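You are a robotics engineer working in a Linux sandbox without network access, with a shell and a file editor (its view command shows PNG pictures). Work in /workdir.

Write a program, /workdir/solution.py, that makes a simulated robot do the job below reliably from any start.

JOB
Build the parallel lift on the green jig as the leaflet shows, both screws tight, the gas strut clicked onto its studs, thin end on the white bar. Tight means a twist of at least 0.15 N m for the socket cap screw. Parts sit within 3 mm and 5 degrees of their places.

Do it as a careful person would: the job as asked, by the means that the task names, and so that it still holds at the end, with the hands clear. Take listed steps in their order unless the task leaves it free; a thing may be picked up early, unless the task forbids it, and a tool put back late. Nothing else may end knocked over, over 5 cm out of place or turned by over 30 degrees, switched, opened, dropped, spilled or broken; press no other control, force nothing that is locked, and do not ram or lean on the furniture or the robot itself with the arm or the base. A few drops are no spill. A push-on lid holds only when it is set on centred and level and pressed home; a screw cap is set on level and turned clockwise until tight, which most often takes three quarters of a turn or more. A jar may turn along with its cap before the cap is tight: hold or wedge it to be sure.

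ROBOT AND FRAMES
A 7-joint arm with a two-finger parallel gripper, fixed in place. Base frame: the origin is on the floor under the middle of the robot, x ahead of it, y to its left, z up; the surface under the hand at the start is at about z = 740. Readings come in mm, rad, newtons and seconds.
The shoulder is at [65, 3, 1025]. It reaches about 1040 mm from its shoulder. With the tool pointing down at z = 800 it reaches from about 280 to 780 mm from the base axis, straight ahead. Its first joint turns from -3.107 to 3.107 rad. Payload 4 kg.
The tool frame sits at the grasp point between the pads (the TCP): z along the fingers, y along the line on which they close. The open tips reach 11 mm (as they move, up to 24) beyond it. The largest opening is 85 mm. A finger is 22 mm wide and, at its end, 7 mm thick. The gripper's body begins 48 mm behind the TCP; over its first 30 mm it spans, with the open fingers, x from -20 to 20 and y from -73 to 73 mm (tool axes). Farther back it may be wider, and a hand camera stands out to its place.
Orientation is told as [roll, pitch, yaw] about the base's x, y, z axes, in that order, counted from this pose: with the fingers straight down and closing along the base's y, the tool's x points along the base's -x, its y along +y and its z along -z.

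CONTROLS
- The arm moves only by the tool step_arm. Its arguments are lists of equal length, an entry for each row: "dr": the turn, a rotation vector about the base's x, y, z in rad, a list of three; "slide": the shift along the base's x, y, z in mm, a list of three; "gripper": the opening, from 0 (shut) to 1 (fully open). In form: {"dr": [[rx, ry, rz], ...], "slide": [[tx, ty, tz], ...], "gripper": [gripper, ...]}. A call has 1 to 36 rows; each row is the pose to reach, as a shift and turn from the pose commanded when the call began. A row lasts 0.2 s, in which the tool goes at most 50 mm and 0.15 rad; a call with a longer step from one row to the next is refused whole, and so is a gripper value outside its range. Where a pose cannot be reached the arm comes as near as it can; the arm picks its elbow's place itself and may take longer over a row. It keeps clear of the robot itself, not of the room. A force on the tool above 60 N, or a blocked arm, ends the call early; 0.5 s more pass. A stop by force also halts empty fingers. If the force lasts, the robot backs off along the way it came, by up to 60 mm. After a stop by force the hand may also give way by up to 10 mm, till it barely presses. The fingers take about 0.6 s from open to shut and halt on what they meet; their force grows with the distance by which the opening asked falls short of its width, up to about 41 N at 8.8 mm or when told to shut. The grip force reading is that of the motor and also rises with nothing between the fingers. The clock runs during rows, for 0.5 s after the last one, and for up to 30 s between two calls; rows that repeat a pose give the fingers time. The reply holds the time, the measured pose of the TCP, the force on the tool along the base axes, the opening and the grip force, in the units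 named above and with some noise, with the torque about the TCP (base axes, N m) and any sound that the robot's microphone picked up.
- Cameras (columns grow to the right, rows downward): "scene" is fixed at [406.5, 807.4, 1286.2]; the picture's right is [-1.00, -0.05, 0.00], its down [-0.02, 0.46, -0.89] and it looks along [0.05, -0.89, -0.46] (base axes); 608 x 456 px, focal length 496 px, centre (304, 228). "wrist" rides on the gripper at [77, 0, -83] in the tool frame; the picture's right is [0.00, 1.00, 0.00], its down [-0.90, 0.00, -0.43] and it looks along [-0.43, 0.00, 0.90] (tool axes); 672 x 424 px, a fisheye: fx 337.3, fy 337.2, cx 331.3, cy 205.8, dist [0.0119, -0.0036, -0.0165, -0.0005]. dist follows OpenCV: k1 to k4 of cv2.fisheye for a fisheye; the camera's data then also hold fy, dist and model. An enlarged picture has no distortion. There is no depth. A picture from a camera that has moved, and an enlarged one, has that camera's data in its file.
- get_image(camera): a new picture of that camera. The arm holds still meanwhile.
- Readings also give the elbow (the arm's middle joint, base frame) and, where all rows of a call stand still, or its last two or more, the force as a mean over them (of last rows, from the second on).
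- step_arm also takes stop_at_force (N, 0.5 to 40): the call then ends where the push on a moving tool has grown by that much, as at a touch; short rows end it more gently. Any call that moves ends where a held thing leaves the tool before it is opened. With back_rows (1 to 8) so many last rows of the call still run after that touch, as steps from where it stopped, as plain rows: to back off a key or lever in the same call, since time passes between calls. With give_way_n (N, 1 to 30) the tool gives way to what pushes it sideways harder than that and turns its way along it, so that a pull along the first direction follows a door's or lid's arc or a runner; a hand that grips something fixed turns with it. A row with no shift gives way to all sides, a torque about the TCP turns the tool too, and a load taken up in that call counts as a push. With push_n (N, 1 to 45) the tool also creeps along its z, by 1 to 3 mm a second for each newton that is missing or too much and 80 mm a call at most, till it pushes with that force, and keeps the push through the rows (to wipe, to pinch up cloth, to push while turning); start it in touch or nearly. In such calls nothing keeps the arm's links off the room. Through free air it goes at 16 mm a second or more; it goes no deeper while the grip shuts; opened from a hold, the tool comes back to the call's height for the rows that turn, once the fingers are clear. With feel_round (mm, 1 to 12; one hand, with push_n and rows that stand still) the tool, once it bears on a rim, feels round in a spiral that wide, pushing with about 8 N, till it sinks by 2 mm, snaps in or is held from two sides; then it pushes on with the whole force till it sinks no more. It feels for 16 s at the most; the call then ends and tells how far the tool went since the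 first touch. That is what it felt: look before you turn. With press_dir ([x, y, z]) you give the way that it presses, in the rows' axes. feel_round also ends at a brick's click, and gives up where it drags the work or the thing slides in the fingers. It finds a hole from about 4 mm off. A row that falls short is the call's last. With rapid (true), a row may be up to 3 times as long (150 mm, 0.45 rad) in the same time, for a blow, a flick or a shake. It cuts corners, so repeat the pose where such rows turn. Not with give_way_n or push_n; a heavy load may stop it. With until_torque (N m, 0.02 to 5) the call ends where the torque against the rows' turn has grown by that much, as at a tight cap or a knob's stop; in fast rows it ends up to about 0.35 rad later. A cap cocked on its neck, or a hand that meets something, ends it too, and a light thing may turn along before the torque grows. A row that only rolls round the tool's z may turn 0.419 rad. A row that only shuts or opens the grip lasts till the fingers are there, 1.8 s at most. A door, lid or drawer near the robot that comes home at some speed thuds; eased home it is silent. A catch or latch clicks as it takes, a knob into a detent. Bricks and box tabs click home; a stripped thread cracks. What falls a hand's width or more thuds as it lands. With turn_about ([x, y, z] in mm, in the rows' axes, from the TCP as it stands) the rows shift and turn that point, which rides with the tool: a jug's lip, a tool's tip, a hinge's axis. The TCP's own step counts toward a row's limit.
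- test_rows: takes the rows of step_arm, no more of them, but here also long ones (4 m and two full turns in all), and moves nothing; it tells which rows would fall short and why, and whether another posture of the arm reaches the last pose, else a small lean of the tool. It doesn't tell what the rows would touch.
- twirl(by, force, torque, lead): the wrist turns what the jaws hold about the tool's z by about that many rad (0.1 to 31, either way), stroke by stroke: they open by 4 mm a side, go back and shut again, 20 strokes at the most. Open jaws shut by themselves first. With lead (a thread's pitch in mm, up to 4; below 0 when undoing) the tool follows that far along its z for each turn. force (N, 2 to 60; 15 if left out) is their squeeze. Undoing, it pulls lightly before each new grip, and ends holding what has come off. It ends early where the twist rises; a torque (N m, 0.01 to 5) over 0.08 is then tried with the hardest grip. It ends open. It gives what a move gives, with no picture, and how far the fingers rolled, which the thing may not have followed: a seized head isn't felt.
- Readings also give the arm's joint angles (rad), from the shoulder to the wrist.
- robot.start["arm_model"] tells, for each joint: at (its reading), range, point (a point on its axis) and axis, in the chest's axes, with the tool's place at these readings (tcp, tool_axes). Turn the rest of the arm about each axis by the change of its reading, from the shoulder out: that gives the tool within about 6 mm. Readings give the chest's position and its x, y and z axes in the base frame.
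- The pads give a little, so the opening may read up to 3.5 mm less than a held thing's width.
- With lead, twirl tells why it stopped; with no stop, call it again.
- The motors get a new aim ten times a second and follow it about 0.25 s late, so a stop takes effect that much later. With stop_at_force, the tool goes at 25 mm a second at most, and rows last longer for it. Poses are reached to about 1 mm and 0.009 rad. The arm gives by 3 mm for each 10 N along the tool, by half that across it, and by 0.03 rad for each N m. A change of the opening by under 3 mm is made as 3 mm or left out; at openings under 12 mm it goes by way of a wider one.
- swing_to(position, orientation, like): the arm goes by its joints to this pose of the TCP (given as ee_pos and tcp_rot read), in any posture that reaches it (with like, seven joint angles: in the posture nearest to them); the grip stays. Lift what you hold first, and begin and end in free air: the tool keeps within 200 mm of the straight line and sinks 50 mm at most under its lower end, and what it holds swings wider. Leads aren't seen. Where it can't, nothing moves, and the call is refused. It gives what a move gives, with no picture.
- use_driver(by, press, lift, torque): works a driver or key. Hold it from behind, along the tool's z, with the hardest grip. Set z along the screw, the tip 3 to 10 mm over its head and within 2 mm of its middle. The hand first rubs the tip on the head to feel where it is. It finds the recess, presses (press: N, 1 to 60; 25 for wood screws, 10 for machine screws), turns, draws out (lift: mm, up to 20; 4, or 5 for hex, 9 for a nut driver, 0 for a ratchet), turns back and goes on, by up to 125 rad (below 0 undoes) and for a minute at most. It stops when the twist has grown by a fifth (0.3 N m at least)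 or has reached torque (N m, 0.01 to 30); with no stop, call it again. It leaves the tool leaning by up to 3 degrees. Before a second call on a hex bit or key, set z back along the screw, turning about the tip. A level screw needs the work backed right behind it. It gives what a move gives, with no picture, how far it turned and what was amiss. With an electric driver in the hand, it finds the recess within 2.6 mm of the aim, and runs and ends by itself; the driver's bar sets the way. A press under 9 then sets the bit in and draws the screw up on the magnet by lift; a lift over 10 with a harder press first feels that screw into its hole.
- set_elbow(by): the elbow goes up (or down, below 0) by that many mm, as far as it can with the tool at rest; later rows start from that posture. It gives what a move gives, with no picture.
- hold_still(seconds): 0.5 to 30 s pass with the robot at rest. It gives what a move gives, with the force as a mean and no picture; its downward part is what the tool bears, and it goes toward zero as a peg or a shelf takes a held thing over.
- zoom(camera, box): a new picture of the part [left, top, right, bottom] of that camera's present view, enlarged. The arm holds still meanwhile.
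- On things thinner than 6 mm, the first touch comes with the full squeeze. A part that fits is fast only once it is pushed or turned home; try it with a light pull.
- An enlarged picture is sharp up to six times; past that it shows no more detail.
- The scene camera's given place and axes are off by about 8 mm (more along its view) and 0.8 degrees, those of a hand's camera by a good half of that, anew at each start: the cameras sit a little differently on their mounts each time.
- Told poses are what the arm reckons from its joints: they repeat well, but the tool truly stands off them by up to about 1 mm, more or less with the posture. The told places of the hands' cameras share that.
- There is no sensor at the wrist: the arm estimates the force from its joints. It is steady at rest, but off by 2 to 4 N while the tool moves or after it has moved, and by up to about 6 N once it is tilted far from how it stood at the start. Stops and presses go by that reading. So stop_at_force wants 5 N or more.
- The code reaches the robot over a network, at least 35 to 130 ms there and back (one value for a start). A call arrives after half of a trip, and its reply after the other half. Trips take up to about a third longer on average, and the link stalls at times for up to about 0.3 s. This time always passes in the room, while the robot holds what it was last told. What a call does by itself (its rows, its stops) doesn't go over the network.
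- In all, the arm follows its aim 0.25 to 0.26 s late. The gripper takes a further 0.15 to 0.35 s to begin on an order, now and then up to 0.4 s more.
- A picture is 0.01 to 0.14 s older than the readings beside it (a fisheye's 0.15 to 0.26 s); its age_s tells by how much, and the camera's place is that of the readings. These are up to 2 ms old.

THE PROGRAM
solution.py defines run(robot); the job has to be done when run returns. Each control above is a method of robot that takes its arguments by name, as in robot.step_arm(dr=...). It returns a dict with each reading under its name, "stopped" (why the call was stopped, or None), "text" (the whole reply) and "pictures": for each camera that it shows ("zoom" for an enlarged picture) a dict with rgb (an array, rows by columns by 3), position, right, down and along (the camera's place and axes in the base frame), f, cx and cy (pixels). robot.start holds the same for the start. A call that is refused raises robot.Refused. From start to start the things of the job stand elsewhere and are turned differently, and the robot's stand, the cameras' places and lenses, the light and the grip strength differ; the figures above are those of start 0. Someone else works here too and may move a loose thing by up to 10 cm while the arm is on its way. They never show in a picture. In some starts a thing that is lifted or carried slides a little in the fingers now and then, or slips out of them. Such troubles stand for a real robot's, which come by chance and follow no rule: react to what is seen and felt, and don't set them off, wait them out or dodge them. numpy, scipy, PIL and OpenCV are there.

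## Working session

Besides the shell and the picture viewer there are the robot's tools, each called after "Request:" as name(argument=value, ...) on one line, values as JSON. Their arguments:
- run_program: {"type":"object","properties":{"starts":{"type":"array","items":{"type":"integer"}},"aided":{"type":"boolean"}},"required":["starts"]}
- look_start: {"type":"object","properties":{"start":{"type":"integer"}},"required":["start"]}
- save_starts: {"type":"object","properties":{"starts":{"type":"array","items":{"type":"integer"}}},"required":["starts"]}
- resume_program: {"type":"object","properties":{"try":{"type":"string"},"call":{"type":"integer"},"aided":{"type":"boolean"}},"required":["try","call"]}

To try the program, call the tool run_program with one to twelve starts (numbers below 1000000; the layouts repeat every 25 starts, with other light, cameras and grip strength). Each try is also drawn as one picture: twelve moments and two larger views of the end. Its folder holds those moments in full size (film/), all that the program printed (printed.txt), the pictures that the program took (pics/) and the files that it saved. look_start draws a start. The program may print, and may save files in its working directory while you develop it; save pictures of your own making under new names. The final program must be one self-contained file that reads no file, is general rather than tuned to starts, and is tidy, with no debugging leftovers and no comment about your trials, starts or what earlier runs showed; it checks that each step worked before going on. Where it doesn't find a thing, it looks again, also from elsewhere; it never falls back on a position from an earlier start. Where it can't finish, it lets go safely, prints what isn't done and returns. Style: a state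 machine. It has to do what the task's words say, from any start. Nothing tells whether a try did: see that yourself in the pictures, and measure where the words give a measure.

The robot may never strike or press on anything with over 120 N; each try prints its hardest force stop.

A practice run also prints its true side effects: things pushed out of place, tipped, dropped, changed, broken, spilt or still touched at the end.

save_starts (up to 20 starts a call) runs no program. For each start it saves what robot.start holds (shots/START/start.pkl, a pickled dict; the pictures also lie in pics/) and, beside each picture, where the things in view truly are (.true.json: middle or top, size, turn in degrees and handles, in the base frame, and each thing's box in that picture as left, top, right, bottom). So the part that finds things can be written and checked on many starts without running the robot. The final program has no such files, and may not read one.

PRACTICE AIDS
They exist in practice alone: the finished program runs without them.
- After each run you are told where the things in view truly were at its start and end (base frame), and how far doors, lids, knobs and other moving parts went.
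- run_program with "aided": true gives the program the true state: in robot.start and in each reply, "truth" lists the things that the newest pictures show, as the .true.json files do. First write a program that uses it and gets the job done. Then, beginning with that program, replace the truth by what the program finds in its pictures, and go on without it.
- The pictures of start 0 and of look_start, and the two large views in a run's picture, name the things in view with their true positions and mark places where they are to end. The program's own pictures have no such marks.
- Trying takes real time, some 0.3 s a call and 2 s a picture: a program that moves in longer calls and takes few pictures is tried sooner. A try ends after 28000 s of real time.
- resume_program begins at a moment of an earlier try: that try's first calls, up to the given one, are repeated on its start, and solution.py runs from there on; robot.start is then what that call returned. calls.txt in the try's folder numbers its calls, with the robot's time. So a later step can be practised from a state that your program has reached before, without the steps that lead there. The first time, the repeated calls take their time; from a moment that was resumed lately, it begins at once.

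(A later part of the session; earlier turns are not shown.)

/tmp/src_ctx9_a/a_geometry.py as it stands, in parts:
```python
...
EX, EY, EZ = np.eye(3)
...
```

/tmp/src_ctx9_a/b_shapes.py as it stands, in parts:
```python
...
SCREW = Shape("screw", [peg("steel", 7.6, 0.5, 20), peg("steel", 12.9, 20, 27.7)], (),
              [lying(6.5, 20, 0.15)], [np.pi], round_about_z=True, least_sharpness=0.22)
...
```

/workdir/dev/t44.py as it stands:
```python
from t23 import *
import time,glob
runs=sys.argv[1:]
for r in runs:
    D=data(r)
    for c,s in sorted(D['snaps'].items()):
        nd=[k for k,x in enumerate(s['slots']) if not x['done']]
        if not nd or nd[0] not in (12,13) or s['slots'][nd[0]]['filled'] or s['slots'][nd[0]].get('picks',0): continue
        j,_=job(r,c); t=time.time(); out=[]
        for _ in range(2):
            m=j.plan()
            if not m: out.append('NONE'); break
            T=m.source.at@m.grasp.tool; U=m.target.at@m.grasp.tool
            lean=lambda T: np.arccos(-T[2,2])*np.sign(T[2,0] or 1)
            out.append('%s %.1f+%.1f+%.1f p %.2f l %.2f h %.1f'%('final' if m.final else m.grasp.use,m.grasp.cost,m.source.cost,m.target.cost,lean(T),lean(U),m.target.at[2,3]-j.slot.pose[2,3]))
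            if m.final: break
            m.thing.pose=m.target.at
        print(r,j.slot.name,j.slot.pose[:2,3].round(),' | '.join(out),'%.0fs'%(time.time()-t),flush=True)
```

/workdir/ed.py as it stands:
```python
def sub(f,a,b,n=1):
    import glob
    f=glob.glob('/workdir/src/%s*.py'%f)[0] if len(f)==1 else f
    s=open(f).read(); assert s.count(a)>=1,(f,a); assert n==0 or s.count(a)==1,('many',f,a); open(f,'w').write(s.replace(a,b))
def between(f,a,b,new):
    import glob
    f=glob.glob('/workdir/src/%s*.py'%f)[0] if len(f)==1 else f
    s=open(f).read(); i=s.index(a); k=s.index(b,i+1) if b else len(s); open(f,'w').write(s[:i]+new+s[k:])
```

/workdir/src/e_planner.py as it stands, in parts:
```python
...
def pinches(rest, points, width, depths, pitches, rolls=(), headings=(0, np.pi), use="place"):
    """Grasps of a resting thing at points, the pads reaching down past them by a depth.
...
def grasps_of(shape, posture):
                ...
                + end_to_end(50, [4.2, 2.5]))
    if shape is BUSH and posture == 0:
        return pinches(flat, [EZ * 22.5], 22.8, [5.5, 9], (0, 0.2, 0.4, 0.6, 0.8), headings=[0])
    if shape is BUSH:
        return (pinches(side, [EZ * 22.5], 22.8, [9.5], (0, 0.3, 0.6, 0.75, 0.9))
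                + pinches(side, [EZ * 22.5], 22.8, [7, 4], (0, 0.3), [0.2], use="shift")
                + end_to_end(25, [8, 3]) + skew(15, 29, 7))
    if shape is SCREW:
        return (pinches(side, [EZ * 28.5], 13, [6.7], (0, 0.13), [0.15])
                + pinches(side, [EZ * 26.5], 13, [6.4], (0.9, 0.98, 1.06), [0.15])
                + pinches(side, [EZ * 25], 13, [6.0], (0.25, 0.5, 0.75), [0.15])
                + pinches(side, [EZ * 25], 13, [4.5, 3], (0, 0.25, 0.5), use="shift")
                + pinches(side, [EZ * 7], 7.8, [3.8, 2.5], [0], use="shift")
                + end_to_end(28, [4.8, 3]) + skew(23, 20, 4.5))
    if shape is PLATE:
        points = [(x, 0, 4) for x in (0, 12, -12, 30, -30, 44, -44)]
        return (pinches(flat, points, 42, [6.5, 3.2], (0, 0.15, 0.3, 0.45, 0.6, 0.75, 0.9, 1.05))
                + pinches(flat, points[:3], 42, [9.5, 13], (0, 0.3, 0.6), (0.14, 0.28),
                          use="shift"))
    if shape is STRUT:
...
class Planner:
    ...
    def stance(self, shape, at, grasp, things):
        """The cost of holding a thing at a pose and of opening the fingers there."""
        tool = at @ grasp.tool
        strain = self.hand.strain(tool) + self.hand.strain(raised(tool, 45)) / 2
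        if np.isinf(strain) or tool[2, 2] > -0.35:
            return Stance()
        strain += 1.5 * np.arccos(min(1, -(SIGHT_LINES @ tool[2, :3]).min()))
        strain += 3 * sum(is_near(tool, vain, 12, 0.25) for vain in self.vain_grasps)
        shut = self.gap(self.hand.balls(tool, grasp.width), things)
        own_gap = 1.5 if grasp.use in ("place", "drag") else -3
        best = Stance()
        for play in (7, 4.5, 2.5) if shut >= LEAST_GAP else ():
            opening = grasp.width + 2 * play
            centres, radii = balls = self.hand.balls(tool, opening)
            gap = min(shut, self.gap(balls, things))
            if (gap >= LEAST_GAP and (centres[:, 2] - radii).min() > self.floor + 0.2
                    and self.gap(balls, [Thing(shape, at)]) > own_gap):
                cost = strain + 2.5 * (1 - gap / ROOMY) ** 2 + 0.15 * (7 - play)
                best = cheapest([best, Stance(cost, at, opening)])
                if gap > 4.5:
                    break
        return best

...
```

```bash
cd /workdir; python - <<'E'
from ed import *
sub('e','''        return (pinches(side, [EZ * 28.5], 13, [6.7], (0, 0.13), [0.15])
                + pinches(side, [EZ * 26.5], 13, [6.4], (0.9, 0.98, 1.06), [0.15])
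                + pinches(side, [EZ * 25], 13, [6.0], (0.25, 0.5, 0.75), [0.15])
''','''        return (pinches(side, [EZ * 28.5], 13, [6.7], (0, 0.12), [0.15])
                + pinches(side, [EZ * 25], 13, [6.0], (0.25, 0.5, 0.75), [0.15])
''')
sub('e','tool[2, 2] > -0.35:','tool[2, 2] > (-0.1 if shape is SCREW else -0.35):')
E
cd dev; timeout 550 python t44.py 045_start20 045_start21 045_start22 043_start64 043_start81 043_start83 043_start85 037_start25 037_start34 037_start38 037_start35 037_start39 037_start44
```

```text
045_start20 screw 1 [534. 224.] final 0.0+0.3+3.7 p 0.00 l 1.42 h 5.5 5s
045_start21 screw 1 [583.  74.] final 0.0+0.0+3.5 p 0.00 l 1.42 h 5.5 5s
045_start21 screw 2 [ 507. -175.] final 0.4+0.2+4.4 p -0.12 l 1.30 h 5.5 3s
045_start22 screw 1 [582.  75.] final 0.0+0.7+3.5 p 0.00 l 1.42 h 5.5 5s
045_start22 screw 2 [ 507. -173.] shift 1.0+0.3+5.4 p 0.00 l 0.00 h -30.1 | final 0.4+0.4+4.4 p -0.12 l 1.30 h 5.5 7s
043_start64 screw 1 [734.  75.] final 0.0+0.2+3.1 p 0.00 l 1.42 h 5.5 5s
043_start64 screw 2 [ 658. -174.] final 0.9+0.6+3.5 p -0.19 l 1.30 h 5.5 2s
043_start81 screw 1 [684. -25.] final 0.0+0.2+3.1 p 0.00 l 1.42 h 5.5 5s
043_start81 screw 2 [ 608. -274.] place 0.3+0.8+4.5 p 0.25 l 0.25 h -30.1 | final 0.4+0.2+3.6 p -0.12 l 1.30 h 5.5 6s
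043_start83 screw 1 [734.  24.] final 0.4+0.8+3.0 p 0.15 l 1.42 h 5.5 4s
043_start83 screw 2 [ 658. -225.] place 0.3+0.7+5.2 p 0.25 l 0.25 h -30.1 | final 0.4+0.2+4.0 p -0.12 l 1.30 h 5.5 6s
043_start85 screw 1 [632.  73.] final 0.0+0.2+3.8 p 0.00 l 1.42 h 5.5 5s
043_start85 screw 2 [ 556. -175.] final 0.4+0.4+4.0 p -0.12 l 1.30 h 5.5 2s
037_start25 screw 1 [633. -76.] final 0.0+0.0+3.6 p 0.00 l 1.42 h 5.5 5s
037_start25 screw 2 [ 558. -325.] final 0.4+0.4+3.9 p -0.12 l 1.30 h 5.5 2s
037_start34 screw 1 [633. 123.] final 0.0+0.2+3.6 p 0.00 l 1.42 h 5.5 5s
037_start34 screw 2 [ 557. -125.] place 0.0+0.1+5.1 p -0.00 l -0.00 h -30.1 | final 0.4+0.6+3.8 p 0.15 l 1.42 h 5.5 7s
037_start38 screw 1 [533. 225.] final 0.0+0.1+3.7 p 0.00 l 1.42 h 5.5 5s
037_start38 screw 2 [457. -24.] final 0.0+3.2+4.5 p 0.00 l 1.42 h 5.5 4s
037_start35 screw 1 [634.  75.] final 0.0+0.2+3.8 p 0.00 l 1.42 h 5.5 5s
037_start35 screw 2 [ 558. -174.] final 0.4+0.4+4.0 p -0.12 l 1.30 h 5.5 2s
037_start39 screw 1 [733.  73.] final 0.0+0.2+3.1 p 0.00 l 1.42 h 5.5 4s
037_start39 screw 2 [ 657. -176.] final 0.9+0.4+3.5 p -0.19 l 1.30 h 5.5 2s
037_start44 screw 1 [684. 123.] place 0.0+0.0+3.9 p -0.00 l -0.00 h -30.1 | final 0.0+0.3+3.2 p 0.00 l 1.42 h 5.5 11s
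037_start44 screw 2 [ 608. -125.] shift 2.0+1.6+5.7 p 0.20 l 0.20 h -30.1 | final 0.9+0.4+3.8 p -0.19 l 1.30 h 5.5 6s
```

```bash
cd /workdir && wc -l src/* && ls runs | tail -20
```

```text
   123 src/a_geometry.py
   237 src/b_shapes.py
   237 src/c_hand.py
   522 src/d_vision.py
   466 src/e_planner.py
    40 src/f_eye.py
   692 src/g_job.py
  2317 total
042_start58
042_start60
043_start64
043_start81
043_start83
043_start85
044_start20
044_start21
044_start22
044_start23
044_start24
045_start20
045_start21
045_start22
046_start20
047_start20
048_start20
049_start20
050_start20
051_start21
```

```bash
cd /workdir && cat src/g_job.py
```

```text
# ---------------------------------------------------------------------------------------
# The job
# ---------------------------------------------------------------------------------------

# What is on the table: the shape, how many, and for each of its rests the usual heights.
STOCK = ((WHITE_BAR, 1, [[0]]), (LEAFLET, 1, [[0]]), (KEY, 1, [[0]]), (PLATE, 2, [[16]]),
         (DOWEL_BOARD, 1, [[0]]), (PLATE_REST, 1, [[0]]), (KEY_BOARD, 1, [[0]]),
         (PLAIN_BAR, 1, [[0]]), (STRUT, 1, [[0]]), (BUSH, 4, [[0], [0]]), (DOWEL, 4, [[4], []]),
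         (SCREW, 2, [[0]]))
MOST_TROUBLES, MOST_PICKS = 9, 24
FIRM_PUSH, MILD_PUSH, RIM_PUSH = 46, 24, 10
SEATED, BUSH_FIT, NUDGE_DEPTH = 1.8, 17.8, 3.5
SEEK_PATTERN = [np.zeros(3)] * 2 + [2.2 * level(k * np.pi / 3) for k in (0, 3, 1, 4, 2, 5)]
SCREW_TORQUE, LEAST_TORQUE, SCREW_LEAD = 0.25, 0.18, 1.25


class Slot:
    """A part's place in the assembly.

    The part meets its counterpart at entry above that place, must sink by catch before it may
    be let go, and is let go where it bears with the push or at one of the release heights, each
    of which has a cost.
    The host is the thing by which the place is sighted, with a ring on it if there is one.
    """

    def __init__(self, name, shape, at, entry, catch, push, releases, host=None, ring=None):
        self.name, self.shape, self.thing = name, shape, Thing(shape, at)
        self.entry, self.catch, self.push = entry, catch, push
        self.releases, self.host, self.ring = releases, host, ring
        self.filled = self.done = False
        self.proud = 0.0
        self.let_go_at = None
        self.tries = self.picks = 0

    @property
    def pose(self):
        return self.thing.pose

    def push_at(self, depth):
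        """On the rim the push is gentler, as the part would slide or tilt in the fingers."""
        return np.interp(depth, [0, self.catch], [min(RIM_PUSH, self.push), self.push])


def slots_on(jig):
    """The places of all parts, in the leaflet's order."""
    def at(xy, z, yaw=0.0):
        return jig.pose @ flat_pose(*xy, z, yaw)

    across = bearing(LINKS[1] - LINKS[0])
    stud = HOLE_OFFSET + BAR_STUD * level(across)[:2]
    dowels = [Slot("dowel %d" % (k + 1), DOWEL, at(hole, JIG_TOP), 12, 3.5, 20, {0: 0, 4: 0.5},
                   jig, JIG.rings[k]) for k, hole in enumerate(DOWEL_HOLES)]
    bars = [Slot(shape.name, shape, at(side * HOLE_OFFSET, LINK_TOP, across), 38, 30, 9, {0: 0})
            for shape, side in ((PLAIN_BAR, -1), (WHITE_BAR, 1))]
    bushes = [Slot("bush %d" % (k + 1), BUSH, at(hole, POST_TOP - 25), 37.6, 10, 16,
                   {2.5: 0, 10: 0.5, 17: 1}, dowels[k].thing)
              for k, hole in enumerate(DOWEL_HOLES)]
    plates = [Slot("plate %d" % (k + 1), PLATE, at(link, POST_TOP), 12.6, 6, 12, {0: 0, 3: 0.5},
                   jig, JIG.rings[4 + k]) for k, link in enumerate(LINKS)]
    screws = [Slot("screw %d" % (k + 1), SCREW, at(link, POST_TOP - 12), 20, 10, 7,
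                   {5.5: 0, 7: 1.5, 12: 12, 14: 13}, plates[k].thing, PLATE.rings[2])
              for k, link in enumerate(LINKS)]
    strut = Slot("strut", STRUT, at((BALL_POST + stud) / 2, 51.5, bearing(stud - BALL_POST)),
                 8, 4, 14, {0: 0})
    return dowels + bars + bushes + plates + screws + [strut]


def features_of(thing):
    """Groups of points to look at, one close view for each."""
    if thing.shape.radius < 75:
        return [thing.corners]
    along = thing.shape.corners[:, 0]
    inner = BAR_STUD - 10 if thing.shape is WHITE_BAR else along.max() - 30
    return [thing.corners[side * along > inner] for side in (1, -1)]


class Job:
    """The state machine: each state does one step, checks it and returns the next state."""

    def __init__(self, robot):
        self.robot = robot
        self.hand = Hand(robot)
        self.eye = Eye(robot, self.hand)
        self.planner = Planner(self.hand)
        self.jig = self.slot = self.part = self.move = self.load = None
        self.slots, self.shots, self.views, self.mirages = [], [], [], []
        self.surveys = self.troubles = 0
        self.last_held_at = self.hand.place

    def run(self):
        state = self.wake
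        while state:
            try:
                state = state()
            except (Trouble, self.robot.Refused) as trouble:
                print("%s: %s" % (state.__name__, trouble))
                self.troubles += 1
                state = self.recover if self.troubles < MOST_TROUBLES + 3 else self.give_up

    # ----- helpers -----

    @property
    def built(self):
        return [self.jig] + [slot.thing for slot in self.slots if slot.filled]

    def loose(self, shape):
        return [t for t in self.planner.things if t.shape is shape and t not in self.built]

    def nearest_slot(self, point, *shapes):
        return min((slot for slot in self.slots if slot.shape in shapes),
                   key=lambda slot: slot.thing.distance(point))

    def on_jig(self, thing):
        off = apply(inverse(self.jig.pose), thing.centre) - JIG.centre
        return np.all(np.abs(off[:2]) < JIG.half[:2])

    def way_to(self, end):
        opening = max(self.hand.opening, 0 if self.load else self.hand.asked_opening)
        return self.planner.stations(end, opening, self.load)

    def travel(self, end):
        stations = self.way_to(end)
        if not stations:
            raise Trouble("there is no free way")
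        self.hand.go(*stations, stride=30.0 if self.load else 45.0)
        if self.load and not self.holds():
            raise Trouble("the %s has left the fingers" % self.load.shape.name)

    def holds(self):
        grasp = self.move.grasp
        least = 5.0 if grasp.use == "pluck" else grasp.width - 4.0
        return least < self.hand.opening < grasp.width + 2.5

    def look(self, points, axes, distance, margin, sight=-EZ):
        """Goes to where the camera sees the points well, and takes a view."""
        vantages = self.planner.vantages(points, axes, distance, self.hand.opening, self.load,
                                         self.eye.lens, sight)
        for tool in itertools.islice(vantages, 12):
            if self.way_to(tool):
                self.travel(tool)
                return self.eye.view(points, margin)
        raise Trouble("there is no place to look from")

    def side_views(self, points):
        """Slanting views of the points from the left and from the right."""
        azimuth, views = self.hand.azimuth(points.mean(axis=0)), []
        for side in (1, -1):
            slant = rot(level(azimuth) * 0.55 * side)
            axes = slant @ tool_axes(azimuth, 0.3)
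            with contextlib.suppress(Trouble):
                views.append(self.look(points, axes, 200, 25, -slant @ EZ))
        return views

    def doubts(self, thing):
        """Counts the vain tries at a thing in this spot; a dowel seldom stands off its board."""
        odd = thing.shape is DOWEL and thing.upright and all(
            board.distance(thing.pose[:3, 3]) > 0 for board in self.loose(DOWEL_BOARD))
        spot = max(8, thing.shape.radius / 4)
        return odd + sum(np.hypot(*(mirage.centre - thing.centre)[:2]) < spot
                         for mirage in self.mirages if mirage.shape is thing.shape)

    def take_stock(self, stock):
        """Finds the loose things in the latest survey, first where they usually rest."""
        views = [self.eye.develop(shot) for shot in self.shots]
        planner = self.planner
        planner.things, planner.table = self.built, table_outline(views, self.jig)
        for shape, count, heights in stock:
            count -= sum(slot.filled and slot.shape is shape for slot in self.slots)
            if count:
                floors = [planner.floor + np.array(usual) for usual in heights]
                found = find(shape, views, *WORK_AREA, floors, planner.things, count, planner.table)
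                planner.things += sorted(found, key=self.doubts)[:count]
        for shape in dict.fromkeys(slot.shape for slot in self.slots):
            self.seek_missing(shape, views)

    def seek_missing(self, shape, views):
        """Seeks the parts of a shape that were not found, or not surely, in any posture."""
        def unlikeliness(thing):
            return (0.3 * (self.doubts(thing) - thing.share) - thing.merit + 0.06 * thing.askew
                    + min(0.3, np.linalg.norm(thing.centre - self.last_held_at) / 1000))

        planner = self.planner
        empty = [slot for slot in self.slots if slot.shape is shape and not slot.filled]
        unsure = [thing for thing in self.loose(shape)
                  if thing.sharpness < 0.36 or self.doubts(thing) or self.on_jig(thing)]
        missing = len(empty) - len(self.loose(shape)) + len(unsure)
        if missing:
            planner.things = [thing for thing in planner.things if thing not in unsure]
            places = [raised(slot.pose, slot.entry * k) for slot in empty for k in (0, 0.5, 0.9)]
            fallen = find_fallen(shape, views, planner.floor, planner.things, planner.table, places)
            found = sorted(unsure + fallen, key=unlikeliness)
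            planner.things += distinct(found, self.loose(shape))[:missing]

    def push_down(self, point, radius, opening, above, firm, tight=0.0):
        """Presses with the finger tips on a spot that should come to lie at a point.

        Only in the tight last millimetres of a press fit does it push as hard as it takes.
        Returns by how much the spot stays higher.
        """
        def limit(height):
            left = height - tool[2, 3]
            return firm if left < 0.8 else np.inf if left < tight else min(firm, MILD_PUSH)

        hand = self.hand
        tool = self.planner.poke(point, radius, opening)
        hand.asked_opening = opening
        self.travel(raised(tool, above + 3))
        hand.settle(raised(tool, above + 3), 0.7)
        proud = np.inf
        for _ in range(6):
            hand.press(tool[:2, 3], tool[2, 3] - 5, limit, steady=True)
            before, proud = proud, min(proud, hand.pressed_to - tool[2, 3])
            if not 0.8 < proud < min(tight, before - 0.3):
                break
        if opening:
            hand.grip(opening + 7)
        hand.lift(12)
        return proud

    def reach_down(self, tool):
        if not self.hand.feel(tool):
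            raise Trouble("the open fingers met something")
        self.hand.settle(tool, 0.7)

    def let_go(self):
        self.hand.grip(self.move.target.opening)
        self.load = None

    def rise(self):
        """Lifts the hand and its load straight up, clear of the parts."""
        lowest = self.planner.lowest(self.hand.pose, self.hand.opening, self.load)
        if lowest < self.planner.floor + 75:
            self.hand.lift(min(90, self.planner.floor + 78 - lowest))

    def vacate(self, slot):
        slot.filled = False
        self.planner.things.remove(slot.thing)

    def judge(self, proud, fast=True):
        """Ends the work on a slot by the height at which its part has been felt.

        A part that is not home is worked on once more, and after that taken up and set in anew.
        """
        slot = self.slot
        slot.tries += 1
        if abs(proud) < SEATED and fast:
            slot.done, self.troubles = True, 0
            return self.choose
        slot.proud, missing = proud, proud <= -SEATED
        if missing or slot.tries % 2 == 0:
            self.vacate(slot)
            if not missing:
                self.planner.things.append(Thing(slot.shape, raised(slot.pose, proud)))
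                return self.choose
        raise Trouble("the %s is not home (%.1f mm off its height)" % (slot.name, proud))

    # ----- states: getting to know the table -----

    def wake(self):
        """Brings the arm into the posture with its elbow upright, high over the table."""
        for radius, height, azimuth in itertools.product(
                (500, 430), (1220, 1160), (0, self.hand.azimuth(self.hand.place))):
            try:
                self.hand.swing(self.eye.overlook(radius, azimuth, height, 0.44))
                return self.survey
            except self.robot.Refused:
                continue
        self.hand.go(self.eye.overlook(500, 0, 1220, 0.44))
        return self.survey

    def survey(self):
        """Takes pictures of the whole table, each time from other places."""
        self.hand.asked_opening = FULL_OPENING
        azimuths = np.linspace(-0.95, 0.95, 5) + (0, 0.16, -0.16)[self.surveys % 3]
        self.surveys += 1
        self.shots = []
        for tool in ([self.eye.overlook(405, a, 1100, 0.36) for a in azimuths]
                     + [self.eye.overlook(640, a, 1180, 0.64) for a in azimuths[::-1]]):
            if self.way_to(tool):
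                self.travel(tool)
                self.shots.append(self.eye.shoot(SURVEY_BOX))
        if len(self.shots) < 4:
            raise Trouble("the arm cannot look over the table")
        if self.slots:
            return self.find_parts
        self.eye.table_colour = table_colour([shot[0] for shot in self.shots])
        return self.find_jig

    def find_jig(self):
        views = [self.eye.develop(shot) for shot in self.shots]
        rough = candidates(JIG, np.eye(4), TABLE_HEIGHT, views, *WORK_AREA, 1, [])
        if not rough:
            raise Trouble("the jig is not to be seen")
        self.jig = rough[0]
        self.take_stock(STOCK[:3])
        centre = self.jig.centre
        view = self.look(centre[None], tool_axes(self.hand.azimuth(centre), 0.44), 400, 250)
        best = max((fit(jig, [view], 25, freedoms(jig, (EX, EY, EZ)))
                    for jig in (self.jig, reversed_thing(self.jig))), key=lambda t: t.sharpness)
        if best.score < 0.4:
            raise Trouble("the jig is not where it seemed to be")
        self.jig.pose = raised(best.pose, TABLE_HEIGHT - best.pose[2, 3])
        self.views = [view]
        return self.measure_jig

    def measure_jig(self):
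        """Sights the jig's holes from several sides and touches its plate."""
        for link, heading, pitch, roll in ((0, 0, 0, 0), (0, 0, 0.7, 0), (0, 1.5, 0, -0.2),
                                           (1, 0, 0, 0), (1, -1.5, 0, 0.2), (1, 1.9, 0, 0)):
            point = apply(self.jig.pose, [*LINKS[link], LINK_TOP])
            axes = tool_axes(self.hand.azimuth(point) + heading, pitch, roll)
            square = point + box_corners((-30, 30), (-30, 30), [0])
            with contextlib.suppress(Trouble):
                self.views.append(self.look(square, axes, 215, 55))
        sightings = [s for view in self.views for s in sight_jig(self.jig, view)]
        if len(sightings) < 12:
            raise Trouble("too few of the jig's holes are to be seen")
        self.jig.pose = calibrate(self.jig, sightings, 3.0)[1]
        self.jig.pose[2, 3] += self.push_down(apply(self.jig.pose, EZ * JIG_TOP), 11, 0, 6, 7)
        self.eye.correction, self.jig.pose, misfit = calibrate(self.jig, sightings, 0.3)
< truncated lines 323-377 >
...thers(self.part), self.move
        axes = tool_axes(self.hand.azimuth(part.centre), 0.3)
        if planned:
            axes = (planned.source.at @ planned.grasp.tool)[:3, :3]
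            self.hand.asked_opening = planned.source.opening
        self.mirages.append(Thing(part.shape, part.pose))
        self.views = [self.look(points, axes, 200, 25) for points in features_of(part)]
        found = relocate(part, self.views, others)
        if self.troubles or part.askew or self.on_jig(part) or not planned:
            self.views += [view for points in features_of(part) for view in self.side_views(points)]
            found = relocate_anyhow(found, self.views, others, self.planner.floor)
        if not found.confirmed:
            raise Trouble("the %s is not where it was seen" % part.shape.name)
        part.pose = match_stud(found, self.views).pose
        for other in others:
            if other not in self.built and other.distance(part.shell).min() < 30:
                found = fit(other, self.views, 3, None, self.planner.others(other))
                if found.confirmed and found.share > 0.2:
                    other.pose = found.pose
        self.move = self.plan(part)
        if not self.move and not planned:
            raise Trouble("the %s cannot be reached" % part.shape.name)
        self.mirages.pop()
        self.slot.picks += 1
        if self.slot.picks > MOST_PICKS:
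            return self.give_up
        if not self.move:
            return self.choose
        return self.nudge if self.move.grasp.use == "nudge" else self.take

    def nudge(self):
        """Draws a part that cannot be gripped out of its corner."""
        hand, move = self.hand, self.move
        tool, shift = move.source.at @ move.grasp.tool, (move.target.at - move.source.at)[:3, 3]
        hand.asked_opening = 0
        self.travel(raised(tool, 25))
        self.reach_down(raised(tool, 5))
        hand.press(tool[:2, 3], tool[2, 3] - 4, 4, step=1.5)
        stroke = np.vstack([np.zeros((2, 3)), segment(np.zeros(3), shift, 2.5)])
        hand.rows(stroke - NUDGE_DEPTH * EZ)
        self.last_held_at = apply(move.target.at, move.thing.shape.centre)
        self.rise()
        return self.survey

    def take(self):
        hand, move, part = self.hand, self.move, self.move.thing
        likeness = inverse(part.pose) @ move.source.at
        tool = move.source.at @ move.grasp.tool
        hand.asked_opening = move.source.opening
        tips = apply(tool, EZ * tip_reach(move.source.opening))
        near = part.corners[np.linalg.norm(part.corners - tips, axis=1) < 60]
        self.travel(raised(tool, near[:, 2].max() + 22 - tips[2]))
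        glance = self.eye.view(near, 12)
        others = self.planner.others(part)
        on_table = not part.askew and abs(part.rest_height - self.planner.floor) < 0.5
        ways = freedoms(part, (EX, EY) if on_table else (EX, EY, EZ))
        found = fit(part, self.views + [glance], 3, ways, others)
        if fit(found, [glance], 0.5, None, others).sharpness < 0.13:
            raise Trouble("the %s has been moved" % part.shape.name)
        part.pose = found.pose
        tool = part.pose @ likeness @ move.grasp.tool
        self.planner.vain_grasps.append(tool)
        hand.go(raised(tool, near[:, 2].max() + 8 - tips[2]))
        self.reach_down(tool)
        before = hand.pose
        hand.grip(0)
        if not self.holds():
            hand.grip(move.source.opening)
            raise Trouble("the fingers did not get the %s" % part.shape.name)
        self.planner.vain_grasps.pop()
        lay = inverse(before) @ part.pose @ likeness
        self.load = Thing(part.shape, as_gripped(move.grasp, lay))
        self.planner.things.remove(part)
        if move.grasp.use == "drag":
            return self.drag
        hand.lift(16)
        hand.go(*self.planner.inland(self.load), stride=20)
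        return self.aim if move.final else self.lay_down

    def drag(self):
        self.hand.go(self.move.target.at @ self.move.grasp.tool, stride=10)
        return self.leave_on_table

    def put_away(self):
        """Finds a free spot for the part in the hand, so that it can be taken anew."""
        held = Thing(self.load.shape, self.move.source.at)
        self.move = self.planner.staging(held, None, self.planner.things, {},
                                         [(self.move.grasp, Stance(0.0))]) or self.move
        if self.move.final:
            raise Trouble("there is no free spot for the %s" % held.shape.name)
        return self.lay_down

    def lay_down(self):
        tool = self.move.target.at @ inverse(self.load.pose)
        self.travel(raised(tool, 12))
        if not self.hand.feel(raised(tool, 3)) and self.hand.place[2] > tool[2, 3] + 9:
            self.planner.things.append(Thing(OBSTACLE, flat_pose(*tool[:2, 3], self.planner.floor)))
            raise Trouble("something lies where the %s was to go" % self.load.shape.name)
        self.hand.press(tool[:2, 3], tool[2, 3] - 0.6, 6, step=1.5)
        return self.leave_on_table

    def leave_on_table(self):
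        laid = Thing(self.load.shape, self.move.target.at)
        laid.pose = raised(laid.pose, self.planner.floor - laid.rest_height)
        self.planner.things.append(laid)
        self.let_go()
        if self.move.grasp.use in ("drag", "tip"):
            self.hand.go(shifted(self.hand.pose, -30 * self.hand.pose[:3, 2]), stride=8)
            self.last_held_at = laid.centre
            self.rise()
            return self.survey
        self.hand.lift(25)
        return self.choose

    def aim(self):
        """Sights the place with the part in the hand, and how the part sits in the fingers."""
        slot, target = self.slot, self.move.target
        tool = target.at @ inverse(self.load.pose)
        if slot.host:
            rings = [slot.ring] if slot.ring else slot.host.shape.rings
            points = apply(slot.host.pose, rings[0].points)
            view = self.look(points, tool[:3, :3], 190, 30)
            others = self.planner.things + [Thing(self.load.shape, self.hand.pose @ self.load.pose)]
            host = fit(slot.host, [view], 4, freedoms(slot.host, turns=()),
                       [other for other in others if other is not slot.host])
            mark = (mark_at(slot.ring, host.pose, [view], 1.8, []) if slot.ring
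                    else host.centre if host.crisp else None)
            if mark is not None:
                offset, ray = (mark - target.at[:3, 3]) * [1, 1, 0], unit(view.eye - mark)
                if ray[2] < 0.82:
                    offset -= ray * (ray @ offset) * [1, 1, 0]
                target.at = shifted(target.at, offset)
                if tool[2, 2] < -0.94:
                    slot.thing.pose = shifted(slot.pose, (target.at - slot.pose)[:3, 3] * [1, 1, 0])
        else:
            self.travel(raised(tool, slot.entry + 15))
        held = Thing(self.load.shape, self.hand.pose @ self.load.pose)
        near = held.corners[np.linalg.norm(held.corners - self.hand.place, axis=1) < 90]
        slide = slide_in_hand(held, self.eye.view(near, 14))
        self.load.pose = inverse(self.hand.pose) @ raised(held.pose, -slide)
        return self.insert

    def insert(self):
        """Lowers the part into its place; where it bears on the rim, it is tried a little aside."""
        hand, slot = self.hand, self.slot
        release = self.move.target.at @ inverse(self.load.pose)
        seat = release[2, 3] - (self.move.target.at[2, 3] - slot.pose[2, 3])
        rim = seat + slot.entry
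        above = raised(release, rim + 4 - release[2, 3])
        self.travel(above)
        hand.sounds.clear()
        for aside in SEEK_PATTERN:
            hand.settle(shifted(above, aside))
            hand.press(release[:2, 3] + aside[:2], release[2, 3],
                       lambda height: slot.push_at(rim - height))
            if hand.pressed_to < max(rim - slot.catch, release[2, 3] + 1):
                slot.proud = hand.pressed_to - seat
                return self.leave_in_place
            hand.lift(rim + 4 - hand.place[2])
        raise Trouble("the %s does not go in" % slot.name)

    def leave_in_place(self):
        self.slot.filled, self.slot.let_go_at = True, self.hand.pose
        self.planner.things.append(self.slot.thing)
        self.let_go()
        self.hand.lift(20)
        return self.choose

    # ----- states: making it fast -----

    def press_home(self):
        slot = self.slot
        top, radius, opening, above, firm, tight = {DOWEL: (50, 3.9, 0, 14, FIRM_PUSH, 10),
                                                    BUSH: (25, 9, 13, 20, FIRM_PUSH, BUSH_FIT),
                                                    PLATE: (8, 11, 0, 4, 12, 0)}[slot.shape]
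        proud = self.push_down(apply(slot.pose, EZ * top), radius, opening,
                               max(slot.proud + 4, above), firm, tight)
        if slot.shape is BUSH and proud > BUSH_FIT:
            bar = self.nearest_slot(slot.thing.centre, PLAIN_BAR, WHITE_BAR)
            bar.done, bar.tries = False, 0
        return self.judge(proud)

    def check_stud(self):
        """Sees that the white bar's stud is at the right end; if not, the bar is set in anew."""
        slot = self.slot
        spot = stud_spot(slot.pose)
        view = self.look(spot, tool_axes(self.hand.azimuth(spot[0])), 200, 25)
        votes = stud_votes(slot.pose, [view])
        if not votes:
            raise Trouble("the place of the white bar's stud is hidden")
        if votes > 0:
            return self.centre_bar
        self.vacate(slot)
        self.planner.things.append(reversed_thing(slot.thing))
        return self.choose

    def bar_offset(self, ring):
        """How far a hole of the bar lies off its dowel."""
        slot = self.slot
        points = apply(slot.pose, ring.points)
        bush = self.nearest_slot(points[0], BUSH)
        if bush.done:
            return np.zeros(3)
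        pin = (Thing(BUSH, raised(bush.pose, bush.proud)) if bush.filled
               else self.nearest_slot(points[0], DOWEL).thing)
        view = self.look(points, tool_axes(self.hand.azimuth(points[0])), 200, 16)
        pin = fit(pin, [view], 3, None, [self.jig, slot.thing])
        bar = fit(slot.thing, [view], 4.5, freedoms(slot.thing, turns=()), [pin])
        if bar.crisp and pin.crisp:
            return (apply(bar.pose, ring.centre) - pin.centre) * [1, 1, 0]
        if bush.filled and not pin.crisp:
            self.vacate(bush)
            raise Trouble("the %s is not on its dowel" % bush.name)
        if self.troubles < 3:
            raise Trouble("the %s is not seen on its dowels" % slot.name)
        return np.zeros(3)

    def centre_bar(self):
        """Centres the bar's holes on the dowels, as the bushes need it."""
        hand, slot = self.hand, self.slot
        offsets = [self.bar_offset(ring) for ring in BAR_RINGS]
        slot.tries += 1
        if np.linalg.norm(offsets, axis=1).max() < (1.4 if slot.tries < 5 else 2.0):
            slot.done, self.troubles = True, 0
            return self.choose
        if slot.tries > 6:
            raise Trouble("the %s cannot be centred" % slot.name)
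        tool, opening = slot.let_go_at, 40
        hand.asked_opening = opening
        self.travel(raised(tool, 24))
        self.reach_down(tool)
        along = slot.pose[:3, 0]
        shift = along * (along @ (hand.place - tool[:3, 3])) - np.mean(offsets, axis=0)
        turn = np.cross(offsets[0] - offsets[1], along) / (2 * BAR_HOLE)
        tool = pose(tool[:3, 3] + shift, rot(turn) @ tool[:3, :3])
        hand.grip(0)
        hand.go(raised(tool, 4))
        hand.settle(raised(tool, 2.5), 0.3)
        hand.press(tool[:2, 3], tool[2, 3] - 1, 5, step=1.5)
        slot.let_go_at = hand.pose
        hand.grip(opening)
        hand.lift(25)
        return self.centre_bar

    def tighten(self):
        """Turns the screw by its head till it is tight, and feels that it has gone all the way."""
        hand, slot = self.hand, self.slot
        head = apply(slot.pose, EZ * (21.5 + np.clip(slot.proud, 0, 8)))
        tool = self.planner.poke(head, 0, 26)
        hand.asked_opening = 40
        self.travel(raised(tool, 14))
        hand.settle(raised(tool, 14))
        try:
            self.reach_down(tool)
        except Trouble:
            self.vacate(slot)
            raise
        twists = []
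        for _ in range(8):
            reply = self.robot.twirl(by=25, force=15, torque=SCREW_TORQUE, lead=SCREW_LEAD)
            stop = hand.note(reply)["stopped"]
            if stop:
                told = re.search(r"at about ([0-9.]+) N m", stop)
                twists.append(float(told[1]) if told else SCREW_TORQUE * ("torque asked" in stop))
                if not told or len(twists) == 3:
                    break
        gone = hand.opening < 6
        hand.grip(26)
        hand.lift(15)
        hand.go(raised(tool, 14))
        if gone:
            self.vacate(slot)
            raise Trouble("the %s does not stand in its hole" % slot.name)
        proud = self.push_down(apply(slot.pose, EZ * 28), 5, 0, 12, 8)
        if max(twists, default=0) < LEAST_TORQUE and abs(proud) < 2:
            slot.proud = 0.0
            raise Trouble("the %s is not tight" % slot.name)
        return self.judge(proud)

    def click_on(self):
        slot = self.slot
        prouds = [self.push_down(apply(slot.pose, [side * STRUT_SOCKET, 0, 15.3]), 7, 0,
                                 max(slot.proud + 4, 6), FIRM_PUSH, 5) for side in (-1, 1)]
        clicked = any("snap" in sound or "click" in sound for sound in self.hand.sounds)
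        return self.judge(max(prouds, key=abs), clicked)

    # ----- states: ending, and getting out of trouble -----

    def recover(self):
        """Gets clear; a part still held is tried again or put away, else all is seen anew."""
        self.last_held_at = self.hand.place
        if self.load and not self.holds():
            self.load = None
        self.rise()
        self.hand.raise_elbow()
        if self.load:
            return self.aim if self.move.final and self.troubles in (1, 4) else self.put_away
        return self.survey if self.troubles < MOST_TROUBLES else self.give_up

    def withdraw(self):
        self.travel(self.eye.overlook(450, self.hand.azimuth(self.jig.centre), 1150, 0.44))
        print("The lift is built.")

    def give_up(self):
        with contextlib.suppress(self.robot.Refused):
            if self.load:
                lowest = self.planner.lowest(self.hand.pose, self.hand.opening, self.load)
                self.hand.feel(raised(self.hand.pose, self.planner.floor - lowest))
                self.let_go()
            self.rise()
        print("Not done: " + (", ".join(slot.name for slot in self.slots if not slot.done)
                              if self.slots else "all of it, for the jig was not found"))


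def run(robot):
    Job(robot).run()
```

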